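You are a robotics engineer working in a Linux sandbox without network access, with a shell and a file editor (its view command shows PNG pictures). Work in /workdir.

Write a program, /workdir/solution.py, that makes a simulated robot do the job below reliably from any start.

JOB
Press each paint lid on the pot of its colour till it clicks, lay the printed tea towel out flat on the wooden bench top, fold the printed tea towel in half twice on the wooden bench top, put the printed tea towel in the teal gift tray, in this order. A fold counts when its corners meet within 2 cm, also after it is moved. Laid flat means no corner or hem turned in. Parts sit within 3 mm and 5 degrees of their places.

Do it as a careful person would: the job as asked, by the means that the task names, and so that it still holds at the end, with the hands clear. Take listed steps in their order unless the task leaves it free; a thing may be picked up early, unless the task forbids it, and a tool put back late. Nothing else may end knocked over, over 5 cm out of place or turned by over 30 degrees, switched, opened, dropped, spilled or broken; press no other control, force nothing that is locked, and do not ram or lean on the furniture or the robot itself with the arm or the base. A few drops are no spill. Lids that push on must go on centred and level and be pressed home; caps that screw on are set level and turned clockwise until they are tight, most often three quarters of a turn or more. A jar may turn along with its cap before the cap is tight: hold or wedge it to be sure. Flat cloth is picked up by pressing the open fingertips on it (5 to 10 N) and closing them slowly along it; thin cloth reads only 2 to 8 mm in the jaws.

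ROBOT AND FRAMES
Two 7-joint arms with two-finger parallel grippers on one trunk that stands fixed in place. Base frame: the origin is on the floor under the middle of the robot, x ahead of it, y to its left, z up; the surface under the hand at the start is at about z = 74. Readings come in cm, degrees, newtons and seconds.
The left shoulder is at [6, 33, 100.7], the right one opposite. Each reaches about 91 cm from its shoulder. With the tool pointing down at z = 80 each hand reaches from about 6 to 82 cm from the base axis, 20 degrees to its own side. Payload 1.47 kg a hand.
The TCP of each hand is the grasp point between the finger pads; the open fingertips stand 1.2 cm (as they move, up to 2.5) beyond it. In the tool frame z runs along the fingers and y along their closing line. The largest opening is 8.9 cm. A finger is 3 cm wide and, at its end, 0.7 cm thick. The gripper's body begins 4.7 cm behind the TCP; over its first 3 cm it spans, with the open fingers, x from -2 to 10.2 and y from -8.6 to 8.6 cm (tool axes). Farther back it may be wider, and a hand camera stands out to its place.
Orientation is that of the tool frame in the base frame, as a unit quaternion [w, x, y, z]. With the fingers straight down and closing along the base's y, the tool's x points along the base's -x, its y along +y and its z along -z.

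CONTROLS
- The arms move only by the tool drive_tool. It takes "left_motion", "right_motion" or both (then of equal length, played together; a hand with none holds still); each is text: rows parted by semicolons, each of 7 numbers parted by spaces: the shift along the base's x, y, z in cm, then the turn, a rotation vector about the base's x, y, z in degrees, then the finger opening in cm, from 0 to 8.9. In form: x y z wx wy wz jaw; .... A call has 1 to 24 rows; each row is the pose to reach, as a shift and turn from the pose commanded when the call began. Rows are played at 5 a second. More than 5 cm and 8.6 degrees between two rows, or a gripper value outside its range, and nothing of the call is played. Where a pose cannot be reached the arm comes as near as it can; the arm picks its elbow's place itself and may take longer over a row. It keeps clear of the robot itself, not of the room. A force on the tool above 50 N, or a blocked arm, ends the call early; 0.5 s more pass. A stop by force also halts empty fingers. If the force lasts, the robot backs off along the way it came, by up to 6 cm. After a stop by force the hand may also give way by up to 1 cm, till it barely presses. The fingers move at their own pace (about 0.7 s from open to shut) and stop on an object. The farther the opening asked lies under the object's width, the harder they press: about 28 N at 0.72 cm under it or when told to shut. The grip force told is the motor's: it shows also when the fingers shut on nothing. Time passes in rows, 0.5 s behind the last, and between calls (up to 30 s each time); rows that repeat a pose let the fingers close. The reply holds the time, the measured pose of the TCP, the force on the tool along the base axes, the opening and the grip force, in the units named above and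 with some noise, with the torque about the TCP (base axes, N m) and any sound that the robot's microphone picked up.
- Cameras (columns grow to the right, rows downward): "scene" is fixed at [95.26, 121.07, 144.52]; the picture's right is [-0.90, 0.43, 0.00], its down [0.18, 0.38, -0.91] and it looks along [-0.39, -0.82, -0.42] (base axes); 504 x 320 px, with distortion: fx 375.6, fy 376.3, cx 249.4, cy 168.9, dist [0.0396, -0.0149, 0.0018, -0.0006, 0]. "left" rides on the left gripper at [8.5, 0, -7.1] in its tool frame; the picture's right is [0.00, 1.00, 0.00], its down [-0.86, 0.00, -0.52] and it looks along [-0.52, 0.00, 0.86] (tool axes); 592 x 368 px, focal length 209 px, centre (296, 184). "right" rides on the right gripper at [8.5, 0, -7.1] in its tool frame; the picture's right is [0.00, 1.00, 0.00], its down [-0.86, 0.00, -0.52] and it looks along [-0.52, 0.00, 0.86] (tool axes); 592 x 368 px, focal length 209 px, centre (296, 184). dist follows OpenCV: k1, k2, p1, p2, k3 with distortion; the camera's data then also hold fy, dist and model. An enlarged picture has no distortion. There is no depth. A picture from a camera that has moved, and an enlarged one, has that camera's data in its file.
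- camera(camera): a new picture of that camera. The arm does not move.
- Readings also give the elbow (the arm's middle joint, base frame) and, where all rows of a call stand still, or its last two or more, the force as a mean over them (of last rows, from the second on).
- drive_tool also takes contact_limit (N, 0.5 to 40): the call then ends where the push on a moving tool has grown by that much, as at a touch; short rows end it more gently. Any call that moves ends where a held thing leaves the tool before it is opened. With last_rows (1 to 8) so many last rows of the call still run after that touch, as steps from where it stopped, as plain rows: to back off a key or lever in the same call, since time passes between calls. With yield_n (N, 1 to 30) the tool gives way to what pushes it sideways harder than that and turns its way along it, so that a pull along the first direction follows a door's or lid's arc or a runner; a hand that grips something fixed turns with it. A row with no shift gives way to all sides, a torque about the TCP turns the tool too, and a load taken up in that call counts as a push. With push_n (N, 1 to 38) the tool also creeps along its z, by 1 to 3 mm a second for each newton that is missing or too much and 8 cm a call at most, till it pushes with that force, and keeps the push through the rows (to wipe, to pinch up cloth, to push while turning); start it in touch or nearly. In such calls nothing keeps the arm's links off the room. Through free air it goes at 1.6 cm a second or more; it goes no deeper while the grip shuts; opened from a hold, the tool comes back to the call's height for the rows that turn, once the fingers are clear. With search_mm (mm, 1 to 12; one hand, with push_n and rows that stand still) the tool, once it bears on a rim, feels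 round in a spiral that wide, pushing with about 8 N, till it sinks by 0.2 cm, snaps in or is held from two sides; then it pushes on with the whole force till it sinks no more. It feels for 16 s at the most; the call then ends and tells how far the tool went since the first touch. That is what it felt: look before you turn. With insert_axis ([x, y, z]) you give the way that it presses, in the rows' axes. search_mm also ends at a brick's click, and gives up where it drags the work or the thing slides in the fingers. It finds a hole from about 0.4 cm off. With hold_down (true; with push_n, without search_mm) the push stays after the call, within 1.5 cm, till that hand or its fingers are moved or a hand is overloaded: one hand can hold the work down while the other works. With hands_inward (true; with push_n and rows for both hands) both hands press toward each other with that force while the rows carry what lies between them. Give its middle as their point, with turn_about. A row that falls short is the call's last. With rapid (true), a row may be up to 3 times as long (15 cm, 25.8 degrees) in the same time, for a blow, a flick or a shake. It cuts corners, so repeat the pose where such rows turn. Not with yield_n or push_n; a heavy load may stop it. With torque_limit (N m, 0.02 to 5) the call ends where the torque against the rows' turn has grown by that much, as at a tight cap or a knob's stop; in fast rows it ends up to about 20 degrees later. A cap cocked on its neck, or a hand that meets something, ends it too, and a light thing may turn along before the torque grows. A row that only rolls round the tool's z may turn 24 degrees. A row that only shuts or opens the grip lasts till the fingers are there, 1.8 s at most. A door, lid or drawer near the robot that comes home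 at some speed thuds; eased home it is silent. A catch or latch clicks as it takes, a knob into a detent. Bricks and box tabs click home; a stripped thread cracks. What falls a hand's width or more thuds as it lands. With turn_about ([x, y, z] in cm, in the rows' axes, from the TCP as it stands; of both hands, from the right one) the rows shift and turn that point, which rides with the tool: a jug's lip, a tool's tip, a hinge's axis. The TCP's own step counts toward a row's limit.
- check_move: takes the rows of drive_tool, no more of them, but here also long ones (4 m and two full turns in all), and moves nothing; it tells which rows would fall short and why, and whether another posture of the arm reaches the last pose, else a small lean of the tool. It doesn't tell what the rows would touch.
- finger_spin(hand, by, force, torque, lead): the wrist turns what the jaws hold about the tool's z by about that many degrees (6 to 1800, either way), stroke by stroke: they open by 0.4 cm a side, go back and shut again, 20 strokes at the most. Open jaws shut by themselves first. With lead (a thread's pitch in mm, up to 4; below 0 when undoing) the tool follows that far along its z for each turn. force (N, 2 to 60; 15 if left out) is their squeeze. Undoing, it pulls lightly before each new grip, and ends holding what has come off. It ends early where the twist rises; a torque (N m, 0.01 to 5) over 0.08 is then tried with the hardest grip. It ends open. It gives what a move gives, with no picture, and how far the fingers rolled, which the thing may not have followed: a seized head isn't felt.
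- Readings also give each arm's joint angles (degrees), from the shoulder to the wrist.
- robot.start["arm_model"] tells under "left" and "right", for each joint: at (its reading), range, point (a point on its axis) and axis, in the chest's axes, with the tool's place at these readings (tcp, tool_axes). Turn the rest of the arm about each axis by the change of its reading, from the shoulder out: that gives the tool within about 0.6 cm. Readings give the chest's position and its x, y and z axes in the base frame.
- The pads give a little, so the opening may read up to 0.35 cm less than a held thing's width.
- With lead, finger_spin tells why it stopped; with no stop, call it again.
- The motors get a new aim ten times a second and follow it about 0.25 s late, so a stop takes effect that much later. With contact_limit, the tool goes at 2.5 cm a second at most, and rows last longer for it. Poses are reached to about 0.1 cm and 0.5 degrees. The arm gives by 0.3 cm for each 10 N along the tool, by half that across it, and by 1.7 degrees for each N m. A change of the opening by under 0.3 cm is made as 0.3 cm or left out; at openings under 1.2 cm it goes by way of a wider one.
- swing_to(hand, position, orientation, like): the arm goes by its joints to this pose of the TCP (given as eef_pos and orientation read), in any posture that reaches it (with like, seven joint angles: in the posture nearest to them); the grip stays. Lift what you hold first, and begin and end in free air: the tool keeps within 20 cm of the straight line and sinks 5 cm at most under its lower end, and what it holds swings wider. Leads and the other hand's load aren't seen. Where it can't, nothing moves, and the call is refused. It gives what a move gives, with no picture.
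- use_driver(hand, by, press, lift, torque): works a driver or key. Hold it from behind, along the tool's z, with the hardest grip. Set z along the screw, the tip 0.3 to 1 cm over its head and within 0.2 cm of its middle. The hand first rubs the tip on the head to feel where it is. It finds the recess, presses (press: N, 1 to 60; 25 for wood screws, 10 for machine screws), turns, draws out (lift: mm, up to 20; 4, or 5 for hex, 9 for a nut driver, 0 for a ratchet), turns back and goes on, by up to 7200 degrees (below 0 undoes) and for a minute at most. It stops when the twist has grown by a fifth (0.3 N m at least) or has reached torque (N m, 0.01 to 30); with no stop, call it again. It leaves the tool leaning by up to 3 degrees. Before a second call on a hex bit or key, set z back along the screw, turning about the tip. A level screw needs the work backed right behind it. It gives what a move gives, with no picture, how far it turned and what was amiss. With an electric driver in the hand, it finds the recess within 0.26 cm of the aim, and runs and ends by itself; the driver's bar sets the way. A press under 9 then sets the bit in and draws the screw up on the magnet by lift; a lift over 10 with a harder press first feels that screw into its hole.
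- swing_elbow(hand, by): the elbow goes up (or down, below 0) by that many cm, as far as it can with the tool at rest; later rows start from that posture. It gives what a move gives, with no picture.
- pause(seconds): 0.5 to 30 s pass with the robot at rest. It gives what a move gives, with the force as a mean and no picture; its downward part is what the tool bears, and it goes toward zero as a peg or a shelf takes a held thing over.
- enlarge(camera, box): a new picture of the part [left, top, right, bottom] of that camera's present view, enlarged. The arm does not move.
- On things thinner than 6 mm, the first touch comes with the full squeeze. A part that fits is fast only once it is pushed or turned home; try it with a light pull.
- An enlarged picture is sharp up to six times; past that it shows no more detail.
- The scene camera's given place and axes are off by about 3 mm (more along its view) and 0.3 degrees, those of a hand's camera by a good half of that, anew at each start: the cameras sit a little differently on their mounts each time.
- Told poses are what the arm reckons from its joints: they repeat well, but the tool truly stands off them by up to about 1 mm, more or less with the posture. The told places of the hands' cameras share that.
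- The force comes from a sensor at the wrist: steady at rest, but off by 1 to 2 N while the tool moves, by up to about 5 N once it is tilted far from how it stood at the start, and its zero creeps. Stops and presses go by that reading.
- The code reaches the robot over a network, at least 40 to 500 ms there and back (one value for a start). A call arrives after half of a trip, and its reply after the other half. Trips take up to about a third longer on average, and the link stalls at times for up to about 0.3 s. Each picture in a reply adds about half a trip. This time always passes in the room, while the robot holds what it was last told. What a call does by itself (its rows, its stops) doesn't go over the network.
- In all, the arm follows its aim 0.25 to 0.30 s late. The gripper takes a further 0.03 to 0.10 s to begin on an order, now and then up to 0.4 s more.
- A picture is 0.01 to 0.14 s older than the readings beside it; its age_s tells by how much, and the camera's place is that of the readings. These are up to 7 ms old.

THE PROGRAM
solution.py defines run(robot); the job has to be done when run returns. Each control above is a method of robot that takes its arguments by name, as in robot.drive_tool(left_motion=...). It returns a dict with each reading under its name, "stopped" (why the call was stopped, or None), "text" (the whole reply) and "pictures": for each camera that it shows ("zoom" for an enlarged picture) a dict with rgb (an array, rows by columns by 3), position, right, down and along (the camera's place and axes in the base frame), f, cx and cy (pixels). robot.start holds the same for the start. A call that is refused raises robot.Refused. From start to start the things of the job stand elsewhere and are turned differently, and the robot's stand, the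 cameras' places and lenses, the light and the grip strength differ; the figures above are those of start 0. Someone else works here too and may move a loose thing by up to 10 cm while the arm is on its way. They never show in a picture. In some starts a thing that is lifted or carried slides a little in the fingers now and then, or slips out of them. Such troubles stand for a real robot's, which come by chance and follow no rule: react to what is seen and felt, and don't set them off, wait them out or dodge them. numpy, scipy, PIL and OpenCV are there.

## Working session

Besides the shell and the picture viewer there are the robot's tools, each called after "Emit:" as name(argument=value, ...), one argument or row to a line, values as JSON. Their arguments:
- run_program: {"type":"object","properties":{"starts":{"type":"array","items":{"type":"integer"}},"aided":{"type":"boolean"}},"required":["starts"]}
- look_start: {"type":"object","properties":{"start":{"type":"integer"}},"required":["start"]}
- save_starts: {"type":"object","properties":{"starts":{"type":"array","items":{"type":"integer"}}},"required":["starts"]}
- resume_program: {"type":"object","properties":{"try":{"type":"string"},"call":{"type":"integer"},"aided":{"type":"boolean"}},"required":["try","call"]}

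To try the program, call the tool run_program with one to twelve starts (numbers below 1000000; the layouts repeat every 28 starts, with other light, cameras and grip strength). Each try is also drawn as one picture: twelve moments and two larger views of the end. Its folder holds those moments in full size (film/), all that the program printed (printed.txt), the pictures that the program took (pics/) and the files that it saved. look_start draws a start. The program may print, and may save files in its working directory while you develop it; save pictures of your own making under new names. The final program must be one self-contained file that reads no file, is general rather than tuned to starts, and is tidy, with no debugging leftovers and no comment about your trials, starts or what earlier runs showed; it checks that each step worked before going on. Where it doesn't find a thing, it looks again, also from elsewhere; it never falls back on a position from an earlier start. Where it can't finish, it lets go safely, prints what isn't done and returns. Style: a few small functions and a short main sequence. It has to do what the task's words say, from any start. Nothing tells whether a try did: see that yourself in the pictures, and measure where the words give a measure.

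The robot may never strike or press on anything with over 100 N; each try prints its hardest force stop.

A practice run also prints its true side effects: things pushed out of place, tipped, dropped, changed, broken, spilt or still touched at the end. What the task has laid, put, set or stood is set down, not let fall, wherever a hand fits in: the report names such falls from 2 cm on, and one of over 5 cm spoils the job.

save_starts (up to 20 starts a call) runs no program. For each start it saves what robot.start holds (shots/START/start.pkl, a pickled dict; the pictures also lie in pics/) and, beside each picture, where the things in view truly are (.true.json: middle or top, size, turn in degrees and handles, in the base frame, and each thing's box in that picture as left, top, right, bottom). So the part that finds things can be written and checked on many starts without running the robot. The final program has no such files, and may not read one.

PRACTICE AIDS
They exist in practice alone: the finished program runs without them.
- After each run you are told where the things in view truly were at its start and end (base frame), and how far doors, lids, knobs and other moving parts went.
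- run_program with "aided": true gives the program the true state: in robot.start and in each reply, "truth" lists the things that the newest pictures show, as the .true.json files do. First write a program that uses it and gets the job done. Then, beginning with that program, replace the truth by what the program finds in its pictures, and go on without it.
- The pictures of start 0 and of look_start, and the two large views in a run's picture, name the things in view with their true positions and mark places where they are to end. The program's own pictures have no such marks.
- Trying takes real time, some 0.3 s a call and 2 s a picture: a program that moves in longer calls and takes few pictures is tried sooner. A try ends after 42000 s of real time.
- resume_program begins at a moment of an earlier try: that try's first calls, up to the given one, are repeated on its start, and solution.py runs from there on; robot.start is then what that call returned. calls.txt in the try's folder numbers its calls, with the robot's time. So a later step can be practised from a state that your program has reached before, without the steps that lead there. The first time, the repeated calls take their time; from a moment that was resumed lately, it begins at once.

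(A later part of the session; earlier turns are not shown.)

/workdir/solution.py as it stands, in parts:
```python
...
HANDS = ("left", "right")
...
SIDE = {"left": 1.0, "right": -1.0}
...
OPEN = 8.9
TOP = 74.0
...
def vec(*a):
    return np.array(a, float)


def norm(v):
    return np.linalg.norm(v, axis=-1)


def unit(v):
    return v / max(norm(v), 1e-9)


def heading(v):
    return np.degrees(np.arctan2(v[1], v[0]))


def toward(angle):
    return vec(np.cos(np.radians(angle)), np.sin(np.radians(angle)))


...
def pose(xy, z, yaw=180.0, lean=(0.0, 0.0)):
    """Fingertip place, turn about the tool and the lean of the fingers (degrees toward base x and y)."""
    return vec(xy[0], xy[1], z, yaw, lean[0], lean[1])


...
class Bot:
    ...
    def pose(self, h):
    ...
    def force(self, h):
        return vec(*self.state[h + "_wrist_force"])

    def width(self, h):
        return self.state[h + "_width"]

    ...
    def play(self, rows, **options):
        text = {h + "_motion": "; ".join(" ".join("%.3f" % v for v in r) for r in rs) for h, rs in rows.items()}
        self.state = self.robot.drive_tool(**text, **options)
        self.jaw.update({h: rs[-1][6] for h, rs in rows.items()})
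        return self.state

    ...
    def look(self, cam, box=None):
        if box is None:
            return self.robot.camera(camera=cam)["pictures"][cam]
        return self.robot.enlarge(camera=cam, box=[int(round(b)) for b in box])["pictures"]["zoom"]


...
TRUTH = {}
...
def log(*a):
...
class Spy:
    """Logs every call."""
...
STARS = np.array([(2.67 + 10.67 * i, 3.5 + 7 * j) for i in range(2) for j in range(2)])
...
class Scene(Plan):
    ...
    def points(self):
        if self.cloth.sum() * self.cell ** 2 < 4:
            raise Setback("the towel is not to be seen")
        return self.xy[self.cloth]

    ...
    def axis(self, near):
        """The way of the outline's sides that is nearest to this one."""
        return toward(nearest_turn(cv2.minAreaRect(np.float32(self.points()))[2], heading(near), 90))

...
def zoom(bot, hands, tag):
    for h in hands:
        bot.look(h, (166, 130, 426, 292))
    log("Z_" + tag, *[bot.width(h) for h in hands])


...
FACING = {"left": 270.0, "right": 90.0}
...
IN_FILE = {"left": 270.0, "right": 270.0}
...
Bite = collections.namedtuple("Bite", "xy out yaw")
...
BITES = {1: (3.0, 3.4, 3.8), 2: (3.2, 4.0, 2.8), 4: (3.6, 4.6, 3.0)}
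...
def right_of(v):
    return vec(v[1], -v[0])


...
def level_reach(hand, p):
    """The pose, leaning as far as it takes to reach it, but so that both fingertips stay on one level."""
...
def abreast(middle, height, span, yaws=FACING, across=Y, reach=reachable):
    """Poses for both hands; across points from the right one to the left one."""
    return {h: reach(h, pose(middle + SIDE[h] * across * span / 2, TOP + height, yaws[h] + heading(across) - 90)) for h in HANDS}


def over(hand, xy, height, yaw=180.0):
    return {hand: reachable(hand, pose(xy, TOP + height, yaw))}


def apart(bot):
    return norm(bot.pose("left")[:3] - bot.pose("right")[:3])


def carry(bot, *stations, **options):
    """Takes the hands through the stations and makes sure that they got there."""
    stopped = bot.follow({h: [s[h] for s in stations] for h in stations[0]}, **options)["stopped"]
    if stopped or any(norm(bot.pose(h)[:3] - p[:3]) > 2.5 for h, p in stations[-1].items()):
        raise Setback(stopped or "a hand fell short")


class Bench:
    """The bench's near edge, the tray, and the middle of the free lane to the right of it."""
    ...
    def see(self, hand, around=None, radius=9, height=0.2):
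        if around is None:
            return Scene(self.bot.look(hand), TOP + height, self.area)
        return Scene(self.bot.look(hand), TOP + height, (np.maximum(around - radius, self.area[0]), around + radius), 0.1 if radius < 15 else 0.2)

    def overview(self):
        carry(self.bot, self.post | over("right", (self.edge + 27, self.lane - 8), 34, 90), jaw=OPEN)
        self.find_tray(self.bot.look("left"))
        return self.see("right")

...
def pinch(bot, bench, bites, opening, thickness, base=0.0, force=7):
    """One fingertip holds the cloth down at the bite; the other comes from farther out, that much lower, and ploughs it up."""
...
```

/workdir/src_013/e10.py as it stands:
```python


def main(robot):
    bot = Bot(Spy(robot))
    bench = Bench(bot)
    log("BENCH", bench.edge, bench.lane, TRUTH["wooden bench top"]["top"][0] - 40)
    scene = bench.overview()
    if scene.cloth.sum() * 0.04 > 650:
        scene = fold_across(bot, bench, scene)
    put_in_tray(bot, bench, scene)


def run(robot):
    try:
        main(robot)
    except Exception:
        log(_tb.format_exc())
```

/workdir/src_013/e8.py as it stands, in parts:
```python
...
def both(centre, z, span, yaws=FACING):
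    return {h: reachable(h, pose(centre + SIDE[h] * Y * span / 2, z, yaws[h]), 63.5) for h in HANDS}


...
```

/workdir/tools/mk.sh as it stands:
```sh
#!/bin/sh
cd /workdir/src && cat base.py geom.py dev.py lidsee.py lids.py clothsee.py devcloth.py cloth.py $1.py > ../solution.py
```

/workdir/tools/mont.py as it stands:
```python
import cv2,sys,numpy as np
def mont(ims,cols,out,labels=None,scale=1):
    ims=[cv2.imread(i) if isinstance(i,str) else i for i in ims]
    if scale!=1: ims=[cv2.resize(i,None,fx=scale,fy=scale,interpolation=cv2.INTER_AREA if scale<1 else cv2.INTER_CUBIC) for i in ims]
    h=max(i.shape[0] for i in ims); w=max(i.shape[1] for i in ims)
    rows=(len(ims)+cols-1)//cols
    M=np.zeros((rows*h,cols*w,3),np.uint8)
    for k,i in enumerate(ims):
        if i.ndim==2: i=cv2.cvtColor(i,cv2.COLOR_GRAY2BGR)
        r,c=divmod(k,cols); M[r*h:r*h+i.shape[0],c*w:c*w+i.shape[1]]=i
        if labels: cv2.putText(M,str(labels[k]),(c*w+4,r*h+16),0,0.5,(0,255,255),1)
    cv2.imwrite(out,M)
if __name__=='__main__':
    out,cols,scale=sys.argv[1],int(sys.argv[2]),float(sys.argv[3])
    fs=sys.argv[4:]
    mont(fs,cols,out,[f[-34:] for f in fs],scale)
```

```bash
cd /workdir && cat src/clothsee.py src/geom.py src/e9.py
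```

```text
LONG, SHORT = 48.0, 35.0
STARS = np.array([(2.67 + 10.67 * i, 3.5 + 7 * j) for i in range(2) for j in range(2)])
HEARTS = np.array([(8, 7), (8, 14), (18.67, 7)])
TRAY_SIZE, TRAY_HEIGHT = vec(22.5, 30), 3.5
BENCH_AREA = (10, -70), (105, 75)
Corner = collections.namedtuple("Corner", "xy long short flaw")


def largest(mask, weight=None):
    """The connected part of the mask that holds the most weight."""
    parts, count = ndi.label(mask)
    totals = ndi.sum(mask if weight is None else weight, parts, range(1, count + 1))
    return parts == 1 + np.argmax(totals) if count and max(totals) > 0 else mask & False


def flooded(rgb, inside, outside):
    """The inside, grown up to the sharpest edges that part it from the outside."""
    return cv2.watershed(np.uint8(rgb), np.int32(np.where(inside, 2, outside))) == 2


def shades(rgb):
    return np.moveaxis(np.log(cv2.GaussianBlur(np.float32(rgb), (0, 0), 0.8) + 5), -1, 0)


def wood_colour(pic):
    """Warmth (red over blue) and blue of the bench top, which is the warmest large thing in the picture."""
    r, g, b = shades(pic["rgb"])
    brown = (r > 4.3) & (abs(r - b - 0.42) < 0.22) & (abs(r - g - 0.24) < 0.12)
    if not brown.any():
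        raise Setback("the bench is not to be seen")
    wood = brown & (r - b > np.percentile((r - b)[brown], 90) - 0.12)
    return np.median((r - b)[wood]), np.median(b[wood])


class Scene(Plan):
    """Wood, tray and towel as one picture shows them on the level z."""

    def __init__(self, pic, z=TOP, area=BENCH_AREA, cell=0.2):
        super().__init__(pic, z, *area, cell)
        r, g, b = shades(self.rgb)
        warmth, blue = wood_colour(pic)
        self.clear = self.seen & (np.maximum(r, b) > 4.3)
        self.wood = self.clear & (r - b > warmth - 0.15) & (r - g < 0.45)
        self.teal = self.seen & (g - r > 0.35) & (b - g < 0.3)
        stars = self.clear & (b - g > 0.2) & (b - r > 0.3) & (g - r < 1.3 * (b - g))
        hearts = self.clear & (r - g > 0.4) & (r - g > 2.8 * (g - b))
        blue = np.median(b[self.wood]) if self.wood.mean() > 0.1 else blue
        paleness = np.where(self.clear & (r - b < warmth - 0.1) & (g - r < 0.2), (warmth - r + b).clip(max=0.4) + b - blue, 0)
        pale, marks = paleness > 0.8, stars | hearts
        sure = ndi.binary_closing(pale | marks, iterations=2)
        cloth = ndi.binary_opening(sure | flooded(self.rgb, sure, paleness < 0.25) & (paleness > 0.45), iterations=2)
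        self.cloth = ndi.binary_fill_holes(largest(cloth, pale & ndi.maximum_filter(marks, int(5 / cell))))
        self.stars, self.hearts = self.middles(stars), self.middles(hearts)

    def middles(self, marks):
        _, _, stats, middles = cv2.connectedComponentsWithStats(np.uint8(marks & self.cloth))
        return self.low + self.cell * middles[1:, ::-1][stats[1:, -1] * self.cell ** 2 > 1.3]

    def points(self):
        if self.cloth.sum() * self.cell ** 2 < 4:
            raise Setback("the towel is not to be seen")
        return self.xy[self.cloth]

    def farthest(self, direction):
        return self.points()[np.argmax(self.points() @ direction)]

    def axis(self, near):
        """The way of the outline's sides that is nearest to this one."""
        return toward(nearest_turn(cv2.minAreaRect(np.float32(self.points()))[2], heading(near), 90))

    def at(self, mask, xy):
        return ndi.map_coordinates(mask, ((np.atleast_2d(xy) - self.low) / self.cell).T, order=0)

    def covers(self, xy):
        return self.cloth[norm(self.xy - xy) < 1].mean() > 0.5

    def corner(self, u, v, near=None):
        """The corner of the outline between the sides that face u and v."""
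        points = self.points()
        points = points[norm(points - (self.farthest(u + v) if near is None else near)) < 3.5]
        return u * np.percentile(points @ u, 98) + v * np.percentile(points @ v, 98)

    def frames(self):
        """For each star, taken as a corner star, the corner that the print implies and the ways of its long and short edge."""
        for star, heart, turn in itertools.product(self.stars, self.hearts, (1, -1)):
            if 5.2 < norm(heart - star) < 7.4:
                angle = heading(heart - star) - turn * heading(HEARTS[0] - STARS[0])
                axes = np.array([toward(angle), toward(angle + 90 * turn)])
                pairs = [(due, min(seen - star, key=lambda mark: norm(mark - due)))
                         for marks, seen in ((STARS[1:], self.stars), (HEARTS, self.hearts)) for due in (marks - STARS[0]) @ axes]
                angle += np.mean([nearest_turn(heading(mark) - heading(due), 0) for due, mark in pairs if norm(mark - due) < 1.7])
                axes = np.array([toward(angle), toward(angle + 90 * turn)])
                yield star - STARS[0] @ axes, axes

    def flaw(self, xy, axes):
        """How much the outline differs from a square corner here; the tip weighs most."""
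        spots = np.mgrid[-3:5:0.25, -3:5:0.25].reshape(2, -1).T
        depth, places = spots.min(1), xy + spots @ axes
        wrong = np.where(depth > 0, ~self.at(self.cloth, places), self.at(self.cloth | ~self.seen, places))
        return np.sum(wrong * (abs(depth) > 0.6) / (1 + norm(spots) / 2)) / 16

    def corners(self, limit=0.25):
        """The towel's own corners that lie open on the bench."""
        found = []
        for c in sorted((Corner(xy, *axes, self.flaw(xy, axes)) for xy, axes in self.frames()), key=lambda c: c.flaw):
            if c.flaw < limit and all(norm(c.xy - f.xy) > 6 for f in found):
                found.append(c._replace(xy=self.corner(-c.long, -c.short, c.xy)))
        return found

    def lies_flat(self):
        corners = [c.xy for c in self.corners()]
        if len(corners) != 4:
            return False
        sides = sorted(itertools.combinations(corners, 2), key=lambda ends: norm(ends[0] - ends[1]))[:4]
        gaps = ndi.distance_transform_edt(~self.cloth) * self.cell
        return all(norm(a - b) > full - 2 and self.at(gaps, np.linspace(a, b)).max() < 1.6 for (a, b), full in zip(sides, (SHORT, SHORT, LONG, LONG)))


def project(pic, points):
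    d = np.asarray(points, float) - pic["position"]
    depth = np.maximum(d @ pic["along"], 1e-3)
    return np.stack([pic["cx"] + pic["f"] * (d @ pic["right"]) / depth,
                     pic["cy"] + pic["f"] * (d @ pic["down"]) / depth], -1) - 0.5


def locate(pic, pixels, z):
    """Where the rays of these pixels meet the level plane at height z."""
    px = np.asarray(pixels, float) + 0.5
    ray = (pic["along"] + (px[..., :1] - pic["cx"]) / pic["f"] * pic["right"]
           + (px[..., 1:] - pic["cy"]) / pic["f"] * pic["down"])
    return pic["position"] + ray * (z - pic["position"][2]) / np.minimum(ray[..., 2:], -1e-3)


def sample(image, pixels):
    px = np.float32(pixels)
    return cv2.remap(image, px[..., 0], px[..., 1], cv2.INTER_LINEAR)


def lab(rgb):
    return cv2.cvtColor(np.float32(rgb) / 255, cv2.COLOR_RGB2Lab)


class Plan:
    """A picture redrawn as seen from above on the level z; rows run along x, columns along y."""

    def __init__(self, pic, z, low, high, cell):
        self.low, self.cell = np.asarray(low, float), cell
        x, y = np.meshgrid(*(np.arange(a, b, cell) for a, b in zip(low, high)), indexing="ij")
        self.xy = np.dstack([x, y])
        px = project(pic, np.dstack([x, y, np.full(x.shape, z)]))
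        self.rgb = sample(np.float32(pic["rgb"]), px)
        self.seen = sample(np.ones(pic["rgb"].shape[:2], np.float32), px) > 0.99

    def around(self, image, radius):
        """The image's values at this distance from each cell, in 16 directions."""
        shifts = [toward(a) * radius / self.cell for a in np.arange(16) * 22.5]
        return np.array([cv2.warpAffine(image, np.float32([[1, 0, -v], [0, 1, -u]]), image.shape[1::-1]) for u, v in shifts])

    def peaks(self, score, least, apart):
        """Cells where the score peaks, the best one last."""
        top = (score == ndi.maximum_filter(score, int(2 * apart / self.cell))) & (score > least)
        return sorted(zip(*np.nonzero(top)), key=lambda i: score[i])


def maximise(score, guess, spread, rounds=12, count=300):
    """Cross-entropy search; score rates a whole array of candidates at once."""
    random = np.random.default_rng(0)
    best, cover = np.asarray(guess, float), np.diag(np.square(spread, dtype=float))
    for _ in range(rounds):
        tries = np.vstack([best, random.multivariate_normal(best, cover, count)])
        elite = tries[np.argsort(-score(tries))[:count // 8]]
        cover = 0.3 * cover + 0.7 * np.cov(elite.T)
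        best = elite[0]
    return best

STARTS = [1, 4, 7, 13, 20, 24, 25, 27, 2, 18, 32, 53]

def main(robot):
    global TILT
    bot = Bot(Spy(robot))
    k = STARTS.index(START) if START in STARTS else 0
    TILT = [1.0, 1.5][k % 2]
    for n in (2, 4):
        BITES[n] = BITES[n][k // 2 % 3:] + BITES[n][:k // 2 % 3]
    log("VARIANT", TILT, BITES)
    bench = Bench(bot)
    log("BENCH", bench.edge, bench.lane, TRUTH["wooden bench top"]["top"][0] - 40)
    paints = PaintSet(bot)
    if any(t["centre"][1] > bench.lane - 23 for n, t in TRUTH.items() if "paint lid" in n):
        paints.survey(COLOURS)
    for colour in [c for c, p in paints.lids.items() if p[1] > bench.lane - 23]:
        for yaw in (180, 180, 260):
            try:
                shut_pot(bot, paints, colour, yaw)
                break
            except Setback as trouble:
                log("SETBACK", colour, trouble)
                paints.lids.pop(colour, None)
    for _ in range(4):
        try:
            pack_towel(bot, bench)
            break
        except Setback as trouble:
            log("SETBACK", trouble, [f.name for f in _tb.extract_tb(trouble.__traceback__)][2:])
            let_go(bot, bench)


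def run(robot):
    try:
        main(robot)
    except Exception:
        log(_tb.format_exc())
```

Emit:
resume_program(
  try="013_start24",
  call=77,
  aided=true,
)

```text
start 24: the program ran to its end; ended at 282 s after 55 calls; force stops 0; side effects: none; picture: runs/014_start24/film.png
truly, at the start (base frame, cm): red paint lid middle [43.4, -45.1, 75.5], turned -151.0 degrees; yellow paint lid middle [27.1, -66.1, 74.6], turned 152.0 degrees; green paint lid middle [30.4, -48.8, 75.5], turned 130.0 degrees; blue paint lid middle [49.6, -63.5, 74.6], turned -60.0 degrees; orange paint lid middle [27.2, -42.2, 75.1], turned -1.0 degrees; black paint lid middle [36.3, -62.8, 74.6], turned -109.0 degrees; printed tea towel middle [63.2, 34.3, 76.0], its own corners [[67.9, 40.7, 74.1], [60.5, 40.2, 74.1], [64.6, 36.1, 74.8], [66.4, 40.2, 75.3]], 21% lying open; wooden bench top top [62.3, -12.8, 74.0], turned 90.0 degrees; towel tray top [35.1, 28.4, 74.4], turned -92.0 degrees; teal gift tray middle [35.1, 28.4, 75.7], turned -92.0 degrees; lid board middle [37.6, -48.7, 74.4], turned -86.0 degrees; paint set middle [55.3, -48.8, 76.1], turned -90.0 degrees
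truly, at the end (base frame, cm): red paint lid middle [43.4, -45.1, 75.5], turned -151.0 degrees; yellow paint lid middle [27.1, -66.1, 74.6], turned 152.0 degrees; green paint lid middle [30.4, -48.8, 75.5], turned 130.0 degrees; blue paint lid middle [49.6, -63.5, 74.6], turned -60.0 degrees; orange paint lid middle [27.2, -42.2, 75.1], turned -1.0 degrees; black paint lid middle [36.3, -62.8, 74.6], turned -109.0 degrees; printed tea towel middle [35.5, -11.0, 74.4], its own corners [[23.6, -26.9, 74.1], [23.3, 3.8, 74.1], [22.3, 1.9, 75.0], [23.1, -23.5, 75.2]], 48% lying open; wooden bench top top [62.3, -12.8, 74.0], turned 90.0 degrees; towel tray top [35.1, 28.4, 74.4], turned -92.0 degrees
```

```bash
cd /workdir && cut -c1-260 runs/014_start24/log.txt; ls runs/014_start24/pics | head -50
```

```text
#1 [5] t=169.9  l n=1 [47.89, 25.02, 115.97, 180.0, 0.23, -0.34] F[0.1, 0.3, -0.2] w8.84 j7=7 |   
#2 [7] PIC 0 left [[74.7, -27.9, 75.5], [74.5, 6.6, 75.6], [26.7, 7.0, 75.1], [26.9, -27.1, 75.1]] 1.0 75.6
TRAYSEEN [34.99, 28.31] [29.65, 22.7] 87.4 [35.1, 28.4, 74.4] -92.0
BENCH 22.0 -10.69 22.3
#3 [13] t=172.7  l n=1 [48.03, 25.03, 115.96, 180.0, -0.23, -0.11] F[-0.1, 0.3, -0.1] w8.87 j7=7 | r n=1 [48.94, -18.61, 108.03, 90.08, 0.08, -0.08] F[0.4, 0.0, 0.2] w8.87 j7=110 |   
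#4 [14] PIC 1 left [[74.7, -27.9, 75.5], [74.5, 6.6, 75.6], [26.7, 7.0, 75.1], [26.9, -27.1, 75.1]] 1.0 75.6
TRAYSEEN [34.93, 28.24] [29.8, 22.73] 87.68 [35.1, 28.4, 74.4] -92.0
#5 [18] PIC 2 right [[74.7, -27.9, 75.5], [74.5, 6.6, 75.6], [26.7, 7.0, 75.1], [26.9, -27.1, 75.1]] 1.0 75.6
#6 [25] t=177.4  l n=12 [50.56, 4.94, 84.03, 269.68, -0.08, 0.08] F[0.2, 0.0, 0.1] w8.87 j7=136 | r n=12 [50.43, -25.16, 84.02, 89.6, -0.32, 0.16] F[0.2, -0.2, 0.3] w8.87 j7=97 |   
#7 [26] PIC 3 left [[74.7, -27.9, 75.5], [74.5, 6.6, 75.6], [26.7, 7.0, 75.1], [26.9, -27.1, 75.1]] 1.0 75.6
#8 [28] PIC 4 right [[74.7, -27.9, 75.5], [74.5, 6.6, 75.6], [26.7, 7.0, 75.1], [26.9, -27.1, 75.1]] 1.0 75.6
X STARS [50.9, 4.89] [51.27, -24.56] [50.47, -10.05] (74.7 -27.9 1.5) (74.5 6.6 1.6) (26.7 7.0 1.1) (26.9 -27.1 1.1)
#9 [32] t=180.1  l n=4 [50.87, 6.38, 75.45, 270.97, -0.08, -0.24] F[-0.1, 0.2, -0.2] w3.92 j7=140 | r n=4 [51.24, -26.0, 75.48, 90.49, -0.08, 0.08] F[0.2, 0.0, 0.2] w3.96 j7=85 |   
#10 [39] t=181.9  l n=4 [50.89, 6.37, 74.12, 270.65, -0.0, 0.16] F[-0.3, 0.2, 2.2] w3.96 j7=141 | r n=4 [51.38, -26.02, 74.13, 90.49, 0.32, -0.16] F[-0.7, -0.3, 3.8] w4.00 j7=83 |   
PRESS {'left': np.float64(2.4000000000000004), 'right': np.float64(3.5999999999999996)} [[-0.03, -0.03, -0.02], [0.01, 0.11, 0.0]]
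#11 [197] t=194.7  l n=7 [50.94, 6.31, 74.17, 270.49, 0.16, 0.0] F[-1.1, 0.9, 5.5] w0.40 j7=141 | r n=7 [51.36, -26.05, 74.19, 90.65, 0.57, -0.08] F[-0.4, -0.1, 5.2] w0.32 j7=83 |   
#12 [221] t=196.4  l n=2 [50.83, 6.52, 76.46, 270.49, -0.32, 0.16] F[-0.1, 0.3, -0.2] w0.23 j7=139 | r n=2 [51.24, -26.01, 76.42, 90.57, -0.24, 0.08] F[0.3, -0.3, 0.0] w0.32 j7=85 |   
#13 [226] PIC 5 left [166, 130, 426, 292] [[73.0, -28.2, 75.4], [72.8, 6.8, 75.6], [28.7, 6.8, 75.1], [29.2, -27.2, 75.1]] 0.93 77.8
#14 [233] PIC 6 right [166, 130, 426, 292] [[73.0, -28.2, 75.4], [72.8, 6.8, 75.6], [28.7, 6.8, 75.1], [29.2, -27.2, 75.1]] 0.93 77.8
Z_t1 0.23 0.32
X HELD True 32.53 [0.23, 0.32] (73.0 -28.2 1.4) (72.8 6.8 1.6) (28.7 6.8 1.1) (29.2 -27.2 1.1)
#15 [287] t=201.4  l n=16 [18.96, 5.55, 90.98, 270.4, 0.24, 0.08] F[-0.2, 0.1, -0.1] w0.23 j7=123 | r n=16 [19.0, -27.06, 90.96, 90.49, 0.0, -0.16] F[0.5, -0.2, 0.2] w0.32 j7=125 |   
#16 [291] PIC 7 left [[19.1, -29.7, 68.5], [19.2, 5.4, 68.1], [16.4, 6.3, 68.5], [17.3, -27.7, 68.1]] 0.07 92.4
X HANG (19.1 -29.7 -5.5) (19.2 5.4 -5.9) (16.4 6.3 -5.5) (17.3 -27.7 -5.9)
#17 [341] t=205.8  l n=15 [48.07, 5.43, 74.62, 269.84, -0.41, -0.24] F[-0.4, 0.0, 0.1] w0.23 j7=148 | r n=15 [48.07, -26.91, 74.62, 90.0, -0.24, 0.24] F[0.0, -0.4, 0.2] w0.32 j7=85 |   
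#18 [347] PIC 8 left [[25.3, -29.6, 74.1], [24.7, 5.6, 74.1], [25.4, 6.4, 74.9], [25.5, -27.6, 75.3]] 0.51 76.0
X DOWN (25.3 -29.6 0.1) (24.7 5.6 0.1) (25.4 6.4 0.9) (25.5 -27.6 1.3)
#19 [367] t=208.2  l n=5 [49.71, 5.56, 80.09, 269.84, -0.32, -0.32] F[-0.2, 0.1, 0.0] w3.37 j7=143 | r n=5 [49.66, -26.97, 80.14, 89.68, -0.08, 0.24] F[0.3, -0.5, -0.1] w3.37 j7=91 |   
#20 [375] t=211.5  l n=12 [48.05, 24.94, 116.04, 179.66, -0.0, -0.23] F[-0.3, 0.0, -0.3] w8.87 j7=33 | r n=12 [48.99, -18.6, 107.96, 90.08, 0.0, -0.16] F[0.3, -0.3, -0.5] w8.87 j7=110 |   
#21 [377] PIC 9 left [[25.3, -29.6, 74.1], [24.6, 5.6, 74.1], [25.4, 6.4, 74.9], [25.4, -27.6, 75.3]] 0.53 75.6
TRAYSEEN [34.98, 28.32] [29.67, 22.71] 87.44 [35.1, 28.4, 74.4] -92.0
#22 [380] PIC 10 right [[25.3, -29.6, 74.1], [24.6, 5.6, 74.1], [25.4, 6.4, 74.9], [25.4, -27.6, 75.3]] 0.53 75.6
X VIEW_t1 (25.3 -29.6 0.1) (24.6 5.6 0.1) (25.4 6.4 0.9) (25.4 -27.6 1.3)
#23 [390] t=216.1  r n=12 [27.06, -10.94, 84.02, 180.23, 0.12, -0.23] F[0.3, -0.6, 0.1] w8.87 j7=59 |   
#24 [391] PIC 11 right [[25.3, -29.6, 74.1], [24.6, 5.6, 74.1], [25.4, 6.4, 74.9], [25.4, -27.6, 75.3]] 0.53 75.6
X EDGE 23.7 (25.3 -29.6 0.1) (24.6 5.6 0.1) (25.4 6.4 0.9) (25.4 -27.6 1.3)
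#25 [397] t=218.1  r n=4 [25.16, -10.89, 75.64, 179.54, -0.34, 0.23] F[0.0, -0.2, 0.1] w4.03 j7=58 |   
#26 [406] t=219.8  r n=4 [25.29, -10.82, 74.21, 179.89, 0.23, 0.11] F[0.0, -1.3, 3.5] w4.03 j7=56 |   
PRESS {'right': np.float64(3.4)} [[0.02, 0.0, -0.01]]
#27 [459] t=227.8  r n=7 [25.32, -10.72, 74.26, 180.11, 0.23, 0.23] F[-1.1, -0.3, 5.3] w0.36 j7=55 |   
#28 [469] t=229.6  r n=2 [25.12, -10.95, 76.51, 180.11, -0.11, -0.34] F[0.2, -0.4, -0.1] w0.23 j7=58 |   
#29 [481] t=231.0  r n=3 [27.72, -10.98, 80.01, 180.11, 0.0, -0.23] F[0.1, -0.1, 0.1] w0.23 j7=57 |   
#30 [485] PIC 12 right [[24.9, -28.9, 74.1], [24.4, 5.1, 74.1], [24.1, 2.5, 75.1], [24.6, -24.0, 75.1]] 0.48 81.3
X B 7 4 1.5 0.23 (24.9 -28.9 0.1) (24.4 5.1 0.1) (24.1 2.5 1.1) (24.6 -24.0 1.1)
#31 [512] t=233.9  r n=8 [25.24, -10.8, 74.28, 180.11, 0.34, 0.34] F[0.1, -0.4, 2.0] w0.23 j7=56 |   
#32 [538] t=236.3  r n=5 [25.2, -10.78, 78.22, 179.66, 0.46, 0.57] F[0.1, -0.5, 0.1] w3.96 j7=61 |   
#33 [542] t=238.1  r n=2 [26.97, -10.9, 84.05, 179.89, -0.46, -0.11] F[0.0, -0.3, 0.1] w8.87 j7=59 |   
#34 [543] PIC 13 right [[24.9, -29.0, 74.1], [24.5, 5.5, 74.1], [24.3, 3.2, 75.5], [24.3, -25.2, 75.2]] 0.5 76.1
X EDGE 23.2 (24.9 -29.0 0.1) (24.5 5.5 0.1) (24.3 3.2 1.5) (24.3 -25.2 1.2)
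#35 [550] t=240.3  r n=4 [24.18, -10.86, 75.31, 180.34, 0.12, -0.23] F[0.0, -0.5, -0.2] w5.47 j7=60 |   
#36 [565] t=241.9  r n=4 [24.27, -10.8, 74.08, 179.89, 0.23, 0.11] F[-0.4, -1.0, 3.1] w5.53 j7=58 |   
PRESS {'right': np.float64(3.3000000000000003)} [[0.16, -0.01, 0.01]]
#37 [677] t=250.7  r n=10 [24.47, -10.61, 74.31, 179.77, 0.57, 0.69] F[0.6, -0.2, 9.9] w0.65 j7=58 |   
#38 [692] t=252.5  r n=2 [23.98, -11.13, 76.21, 180.23, -0.57, -0.57] F[0.1, -0.4, 0.0] w0.36 j7=61 |   
#39 [702] t=254.1  r n=3 [26.67, -10.88, 80.09, 180.0, -0.11, -0.11] F[0.1, -0.6, -0.2] w0.36 j7=59 |   
#40 [704] PIC 14 right [[23.7, -26.0, 74.1], [22.9, 1.0, 74.1], [22.5, -1.3, 75.2], [23.6, -22.3, 75.1]] 0.45 82.7
X B 15 5.5 1.0 0.36 (23.7 -26.0 0.1) (22.9 1.0 0.1) (22.5 -1.3 1.2) (23.6 -22.3 1.1)
#41 [733] t=256.9  r n=8 [24.3, -10.81, 74.32, 180.0, 0.23, 0.34] F[-0.5, -1.3, 4.5] w0.36 j7=58 |   
#42 [754] t=259.8  r n=5 [24.25, -10.86, 78.2, 180.0, 0.23, 0.46] F[0.2, -0.3, 0.3] w5.53 j7=62 |   
#43 [757] t=261.0  r n=2 [26.85, -10.87, 83.96, 180.0, -0.23, -0.34] F[0.0, -0.3, -0.2] w8.87 j7=58 |   
#44 [758] PIC 15 right [[23.9, -27.5, 74.1], [23.9, 4.8, 74.1], [22.8, 2.8, 75.1], [23.5, -23.8, 75.2]] 0.48 77.2
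X EDGE 22.1 (23.9 -27.5 0.1) (23.9 4.8 0.1) (22.8 2.8 1.1) (23.5 -23.8 1.2)
#45 [762] t=263.1  r n=4 [23.71, -10.86, 75.42, 179.89, 0.11, 0.11] F[-0.1, -0.5, 0.3] w5.47 j7=61 |   
#46 [768] t=264.7  r n=4 [23.64, -10.82, 74.03, 179.89, 0.11, 0.11] F[-0.4, -0.6, 2.9] w5.53 j7=59 |   
PRESS {'right': np.float64(2.6)} [[0.19, -0.04, 0.0]]
#47 [794] t=269.2  r n=10 [23.63, -10.83, 74.28, 180.0, 0.34, -0.11] F[-0.1, -0.7, 3.8] w0.29 j7=60 |   
#48 [802] t=270.4  r n=2 [23.61, -10.93, 76.64, 180.0, -0.23, 0.11] F[-0.1, -0.6, -0.2] w0.23 j7=61 |   
#49 [812] t=271.9  r n=3 [26.1, -10.86, 79.97, 180.0, -0.23, 0.23] F[0.0, -0.6, 0.0] w0.23 j7=59 |   
#50 [815] PIC 16 right [[23.4, -25.8, 74.1], [22.5, 0.8, 74.1], [22.1, -1.1, 75.3], [23.0, -22.1, 75.0]] 0.45 82.9
X B 3 5.5 1.5 0.23 (23.4 -25.8 0.1) (22.5 0.8 0.1) (22.1 -1.1 1.3) (23.0 -22.1 1.0)
#51 [835] t=274.8  r n=8 [23.56, -10.84, 74.31, 180.11, 0.23, -0.23] F[-0.2, -0.3, 1.8] w0.23 j7=60 |   
#52 [849] t=277.2  r n=5 [23.57, -10.87, 78.28, 179.89, 0.34, -0.34] F[-0.2, -0.3, 0.1] w5.53 j7=63 |   
#53 [855] t=280.4  l n=12 [48.03, 25.01, 116.01, 179.89, -0.0, -0.11] F[0.0, 0.5, 0.0] w8.87 j7=33 | r n=12 [48.96, -18.63, 107.97, 89.92, 0.0, 0.32] F[-0.2, -0.3, 0.3] w8.87 j7=110 |   
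#54 [856] PIC 17 left [[23.6, -26.9, 74.1], [23.3, 3.8, 74.1], [22.3, 1.9, 75.0], [23.1, -23.5, 75.2]] 0.48 77.3
TRAYSEEN [34.97, 28.31] [29.67, 22.68] 87.4 [35.1, 28.4, 74.4] -92.0
#55 [859] PIC 18 right [[23.6, -26.9, 74.1], [23.3, 3.8, 74.1], [22.3, 1.9, 75.0], [23.1, -23.5, 75.2]] 0.48 77.3
X END (23.6 -26.9 0.1) (23.3 3.8 0.1) (22.3 1.9 1.0) (23.1 -23.5 1.2)
105_left.json
105_left.png
107_left.json
107_left.png
108_right.json
108_right.png
110_left.json
110_left.png
111_right.json
111_right.png
118_zoom.json
118_zoom.png
119_zoom.json
119_zoom.png
121_left.json
121_left.png
124_left.json
124_left.png
127_left.json
127_left.png
128_right.json
128_right.png
130_right.json
130_right.png
138_right.json
138_right.png
142_right.json
142_right.png
149_right.json
149_right.png
153_right.json
153_right.png
160_right.json
160_right.png
165_left.json
165_left.png
166_right.json
166_right.png
```

View /workdir/runs/014_start24/film.png

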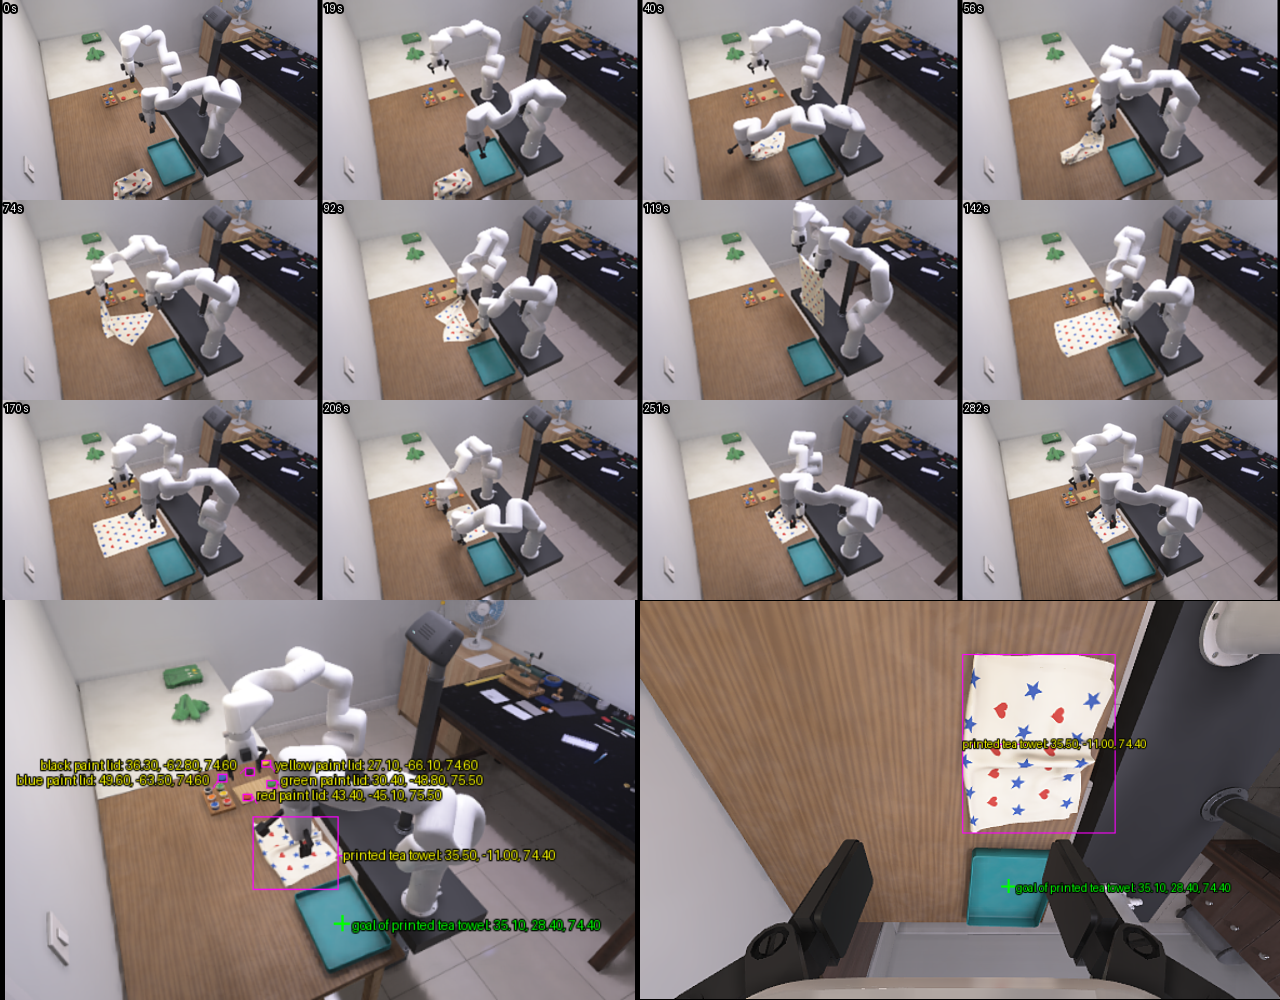

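```bash
cd /workdir && cat tools/pv.py tools/common.py | head -70; python tools/pv.py 3 1 014_start24:5,6,8,10,11,12,13,14,16
```

```text
import sys,glob,os
sys.path.insert(0,'/workdir/tools')
from mont import mont
# usage: pv.py cols scale run:idx,idx ...   (idx among the program's own pictures)
cols,scale=int(sys.argv[1]),float(sys.argv[2]); fs=[];lab=[]
for a in sys.argv[3:]:
    r,_,ix=a.partition(':')
    ps=[p for p in sorted(glob.glob(f'/workdir/runs/{r}/pics/*.png')) if not os.path.basename(p).startswith('000')]
    idx=range(len(ps)) if not ix else [int(i) for i in ix.split(',')]
    for i in idx: fs.append(ps[i]); lab.append(f'{r}:{i} '+os.path.basename(ps[i])[:-4])
mont(fs,cols,'/workdir/tmp/a.png',lab,scale)
import sys,json,glob,os,pickle,cv2,numpy as np
sys.path.insert(0,'/workdir/tools')
from mont import mont
def loadpic(f):
    p=json.load(open(f[:-4]+'.json'))
    for k in ('position','right','down','along'): p[k]=np.array(p[k],float)
    p['rgb']=cv2.imread(f)[:,:,::-1].copy(); p['file']=f
    return p
def runpics(r):
    return [loadpic(f) for f in sorted(glob.glob(f'/workdir/runs/{r}/pics/*.png')) if not os.path.basename(f).startswith('000')]
def start(s): return pickle.load(open(f'/workdir/shots/{s}/start.pkl','rb'))
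def truth(s): return {t['name']:t for t in json.load(open(f'/workdir/shots/{s%28}/pics/000_scene.true.json'))['things']}
def src(*names):
    g={}
    exec(''.join(open(f'/workdir/src/{n}.py').read() for n in names),g)
    return g
```

View /workdir/tmp/a.png

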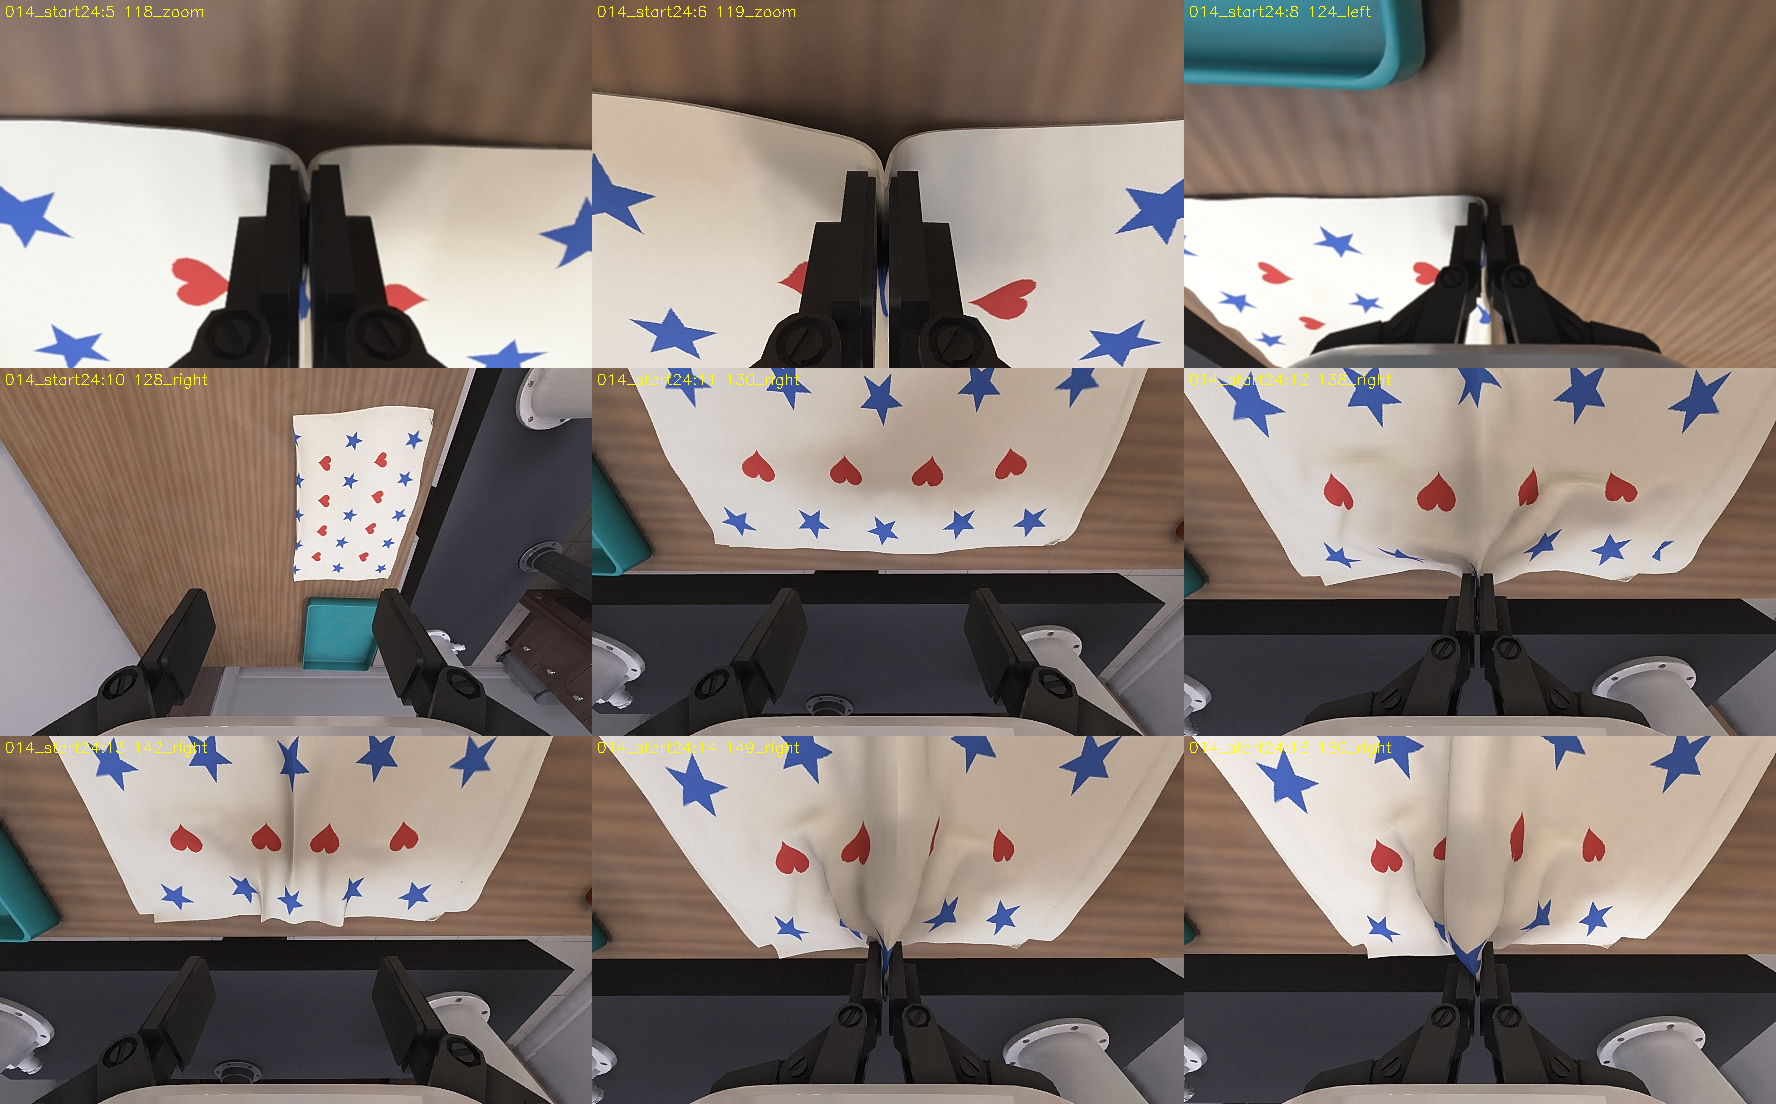

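```bash
cd /workdir
cat > src/e11.py <<'EOF'


def C():
    c = np.array(TRUTH["printed tea towel"]["own_corners"])
    return " ".join("(%.1f %.1f %.1f)" % (p[0], p[1], p[2] - 74) for p in c) + " max %.1f top %.1f" % (norm(c[:, None] - c).max(), TRUTH["printed tea towel"]["top_z"] - 74)


def let_fall(bot, hands, out):
    bot.play({h: [[*(out * jaw / 2), rise, 0, 0, 0, jaw] for jaw, rise in ((1.3, 0), (2.3, 0.2), (3.4, 0.5), (3.4, 1), (3.4, 5.5))] for h in hands})


def iron(bot, bench):
    c = sorted(TRUTH["printed tea towel"]["own_corners"])[:2]
    c = dict(zip(("right", "left"), sorted(c, key=lambda p: p[1])))
    z = {"left": -0.4, "right": 0.1}
    def at(d, up):
        return {h: pose(vec(c[h][0] + d, c[h][1] - SIDE[h] * 1.2), TOP + (up or z[h]), FACING[h]) for h in HANDS}
    carry(bot, at(3, 10), at(3, 2.5), jaw=0)
    for d in (2.8, 1.4):
        carry(bot, at(d, 2.5), at(d, 0.6), at(d, 0), at(d, 0), at(d, 0), step=1)
        log("X F", [bot.force(h) for h in HANDS])
        carry(bot, at(d, 4))
        bot.look("right"); log("X IRON", d, C())


def tent1(bot, bench, scene):
    middle, across = scene.points().mean(0), scene.axis(Y)
    carry(bot, abreast(middle, 10, 30, FACING, across), jaw=OPEN)
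    stars = {h: min(bench.see(h, middle + SIDE[h] * across * 14, height=0.13).stars, key=lambda s: norm(s - middle - SIDE[h] * across * 14)) for h in HANDS}
    across = unit(stars["left"] - stars["right"])
    log("X STARS", *stars.values(), middle, C())
    bites = {h: Bite(stars[h] + SIDE[h] * across * 1.5, 0 * X, FACING[h] + heading(across) - 90) for h in HANDS}
    held = pinch(bot, bench, bites, 4.0, 0, 0.0)
    span = apart(bot)
    log("X HELD", held, span, [bot.width(h) for h in HANDS])
    x, y, H = bench.edge, bench.lane, 22
    carry(bot, abreast(vec(x + 14, y), H + 2, span), abreast(vec(x - 3, y), H + 3, span), abreast(vec(x - 3, y), H - 5, span), step=3.5)
    bot.look("left"); log("X HANG", C())
    carry(bot, *(abreast(vec(x + a, y), z, span) for a, z in ((H - 5, 5), (H + 3, 2), (H + 5, 0.6))), step=2.5)
    let_fall(bot, HANDS, X)
    scene = bench.overview()
    log("X VIEW_t1", C())
    return scene


def tent2(bot, bench, scene, force, opening):
    p = scene.points()
    y = p.mean(0)[1]
    xs = p[abs(p[:, 1] - y) < 2][:, 0]
    guess = {"right": vec(xs.min(), y), "left": vec(xs.max(), y)}
    carry(bot, {h: level_reach(h, pose(guess[h] - SIDE[h] * X * 1.5, TOP + 10, 180)) for h in HANDS}, jaw=OPEN)
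    bites = {}
    for h in HANDS:
        s = bench.see(h, guess[h], height=0.3)
        star = min(s.stars, key=lambda s: norm(s - guess[h])) if len(s.stars) else guess[h]
        yy = star[1] if norm(star - guess[h]) < 4.5 else y
        p = s.points(); xs = p[abs(p[:, 1] - yy) < 2][:, 0]
        bites[h] = Bite(vec(SIDE[h] * (SIDE[h] * xs).max() - SIDE[h] * 1.5, yy), 0 * X, 180)
    log("X BITES", [b.xy for b in bites.values()], y)
    held = pinch(bot, bench, bites, opening, 0, 0.13, force)
    zoom(bot, HANDS, "t2")
    span = apart(bot)
    log("X HELD2", held, span, [bot.width(h) for h in HANDS], C())
    m = (bites["left"].xy + bites["right"].xy) / 2
    a0 = heading(bites["left"].xy - bites["right"].xy)
    x, y, H = bench.edge, bench.lane + 6, 17.5 - opening / 2
    carry(bot, abreast(m, H + 3, span, IN_FILE, toward(a0)), step=2.5)
    bot.look("scene", (150, 90, 330, 204)); log("X UP2", C())
    carry(bot, *(abreast(m + (vec(x - 3, y) - m) * k * k, H + 3, span, IN_FILE, toward(a0 + (90 - a0) * k)) for k in np.linspace(0, 1, 7)), abreast(vec(x - 3, y), H - 4, span, IN_FILE), step=3.5)
    bot.look("left"); log("X HANG2", C())
    carry(bot, *(abreast(vec(x + a, y), z, span, IN_FILE) for a, z in ((H - 5, 5), (H + 3, 2), (H + 5, 0.9))), step=2.5)
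    bot.look("left"); log("X DOWN2", C())
    let_fall(bot, HANDS, X)
    scene = bench.overview()
    log("X VIEW_t2", C())
    return scene


def to_tray(bot, bench, scene):
    across = scene.axis(Y)
    out = right_of(across)
    p = scene.points()
    middle = across * (p @ across).mean() + out * np.percentile(p @ out, 99.5)
    bites = {h: Bite(middle + SIDE[h] * across * 8 - out * 3.2, out, FACING[h] + heading(across) - 90) for h in HANDS}
    held = pinch(bot, bench, bites, 4.4, 0.4)
    zoom(bot, HANDS, "t3")
    span = apart(bot)
    log("X HELD3", held, span, [bot.width(h) for h in HANDS], C())
    H = 14.5
    def t(a, z):
        return abreast(bench.tray + right_of(bench.tray_way) * a, z, span, FACING, bench.tray_way)
    carry(bot, abreast(middle - out * 8, H - 3, span, FACING, across), abreast(middle - out * 12, H + 6, span, FACING, across), t(-9, H + 6), t(-9, H + 2), step=3)
    bot.look("left"); log("X HANG3", C())
    carry(bot, t(-5, H + 0.4), t(0, H - 3), t(4, 7), t(5.8, 3), t(5.8, 1.3), step=2)
    bot.look("left"); log("X DOWN3", C())
    let_fall(bot, HANDS, right_of(bench.tray_way))
    carry(bot, over("left", bench.tray + (0, 2), 20, 270) | over("right", (bench.edge + 15, bench.lane - 5), 24, 90), jaw=OPEN)
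    bot.look("left"); log("X END", C())


def main(robot):
    bot = Bot(Spy(robot))
    bench = Bench(bot)
    scene = bench.overview()
    iron(bot, bench)
    scene = tent1(bot, bench, scene)
    scene = tent2(bot, bench, scene, 22, 5.0)
    to_tray(bot, bench, scene)


def run(robot):
    try:
        main(robot)
    except Exception:
        log(_tb.format_exc())
EOF
tools/mk.sh e11 && python -c "import ast;ast.parse(open('solution.py').read())"
```

```text
(no output)
```

Emit:
resume_program(
  try="013_start24",
  call=77,
  aided=true,
)

```text
start 24: the program ran to its end; ended at 280 s after 61 calls; force stops 0; side effects: none; picture: runs/015_start24/film.png
truly, at the start (base frame, cm): red paint lid middle [43.4, -45.1, 75.5], turned -151.0 degrees; yellow paint lid middle [27.1, -66.1, 74.6], turned 152.0 degrees; green paint lid middle [30.4, -48.8, 75.5], turned 130.0 degrees; blue paint lid middle [49.6, -63.5, 74.6], turned -60.0 degrees; orange paint lid middle [27.2, -42.2, 75.1], turned -1.0 degrees; black paint lid middle [36.3, -62.8, 74.6], turned -109.0 degrees; printed tea towel middle [63.2, 34.3, 76.0], its own corners [[67.9, 40.7, 74.1], [60.5, 40.2, 74.1], [64.6, 36.1, 74.8], [66.4, 40.2, 75.3]], 21% lying open; wooden bench top top [62.3, -12.8, 74.0], turned 90.0 degrees; towel tray top [35.1, 28.4, 74.4], turned -92.0 degrees; teal gift tray middle [35.1, 28.4, 75.7], turned -92.0 degrees; lid board middle [37.6, -48.7, 74.4], turned -86.0 degrees; paint set middle [55.3, -48.8, 76.1], turned -90.0 degrees
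truly, at the end (base frame, cm): red paint lid middle [43.4, -45.1, 75.5], turned -151.0 degrees; blue paint lid middle [49.6, -63.5, 74.6], turned -60.0 degrees; orange paint lid middle [27.2, -42.2, 75.1], turned -1.0 degrees; black paint lid middle [36.3, -62.8, 74.6], turned -109.0 degrees; printed tea towel middle [34.1, 30.0, 75.7], its own corners [[31.3, 24.3, 74.5], [30.4, 27.1, 74.5], [27.4, 14.5, 75.2], [27.0, 18.8, 74.7]], 27% lying open; wooden bench top top [62.3, -12.8, 74.0], turned 90.0 degrees; towel tray top [35.1, 28.4, 74.4], turned -92.0 degrees; teal gift tray middle [35.1, 28.4, 75.7], turned -92.0 degrees; lid board middle [37.6, -48.7, 74.4], turned -86.0 degrees
```

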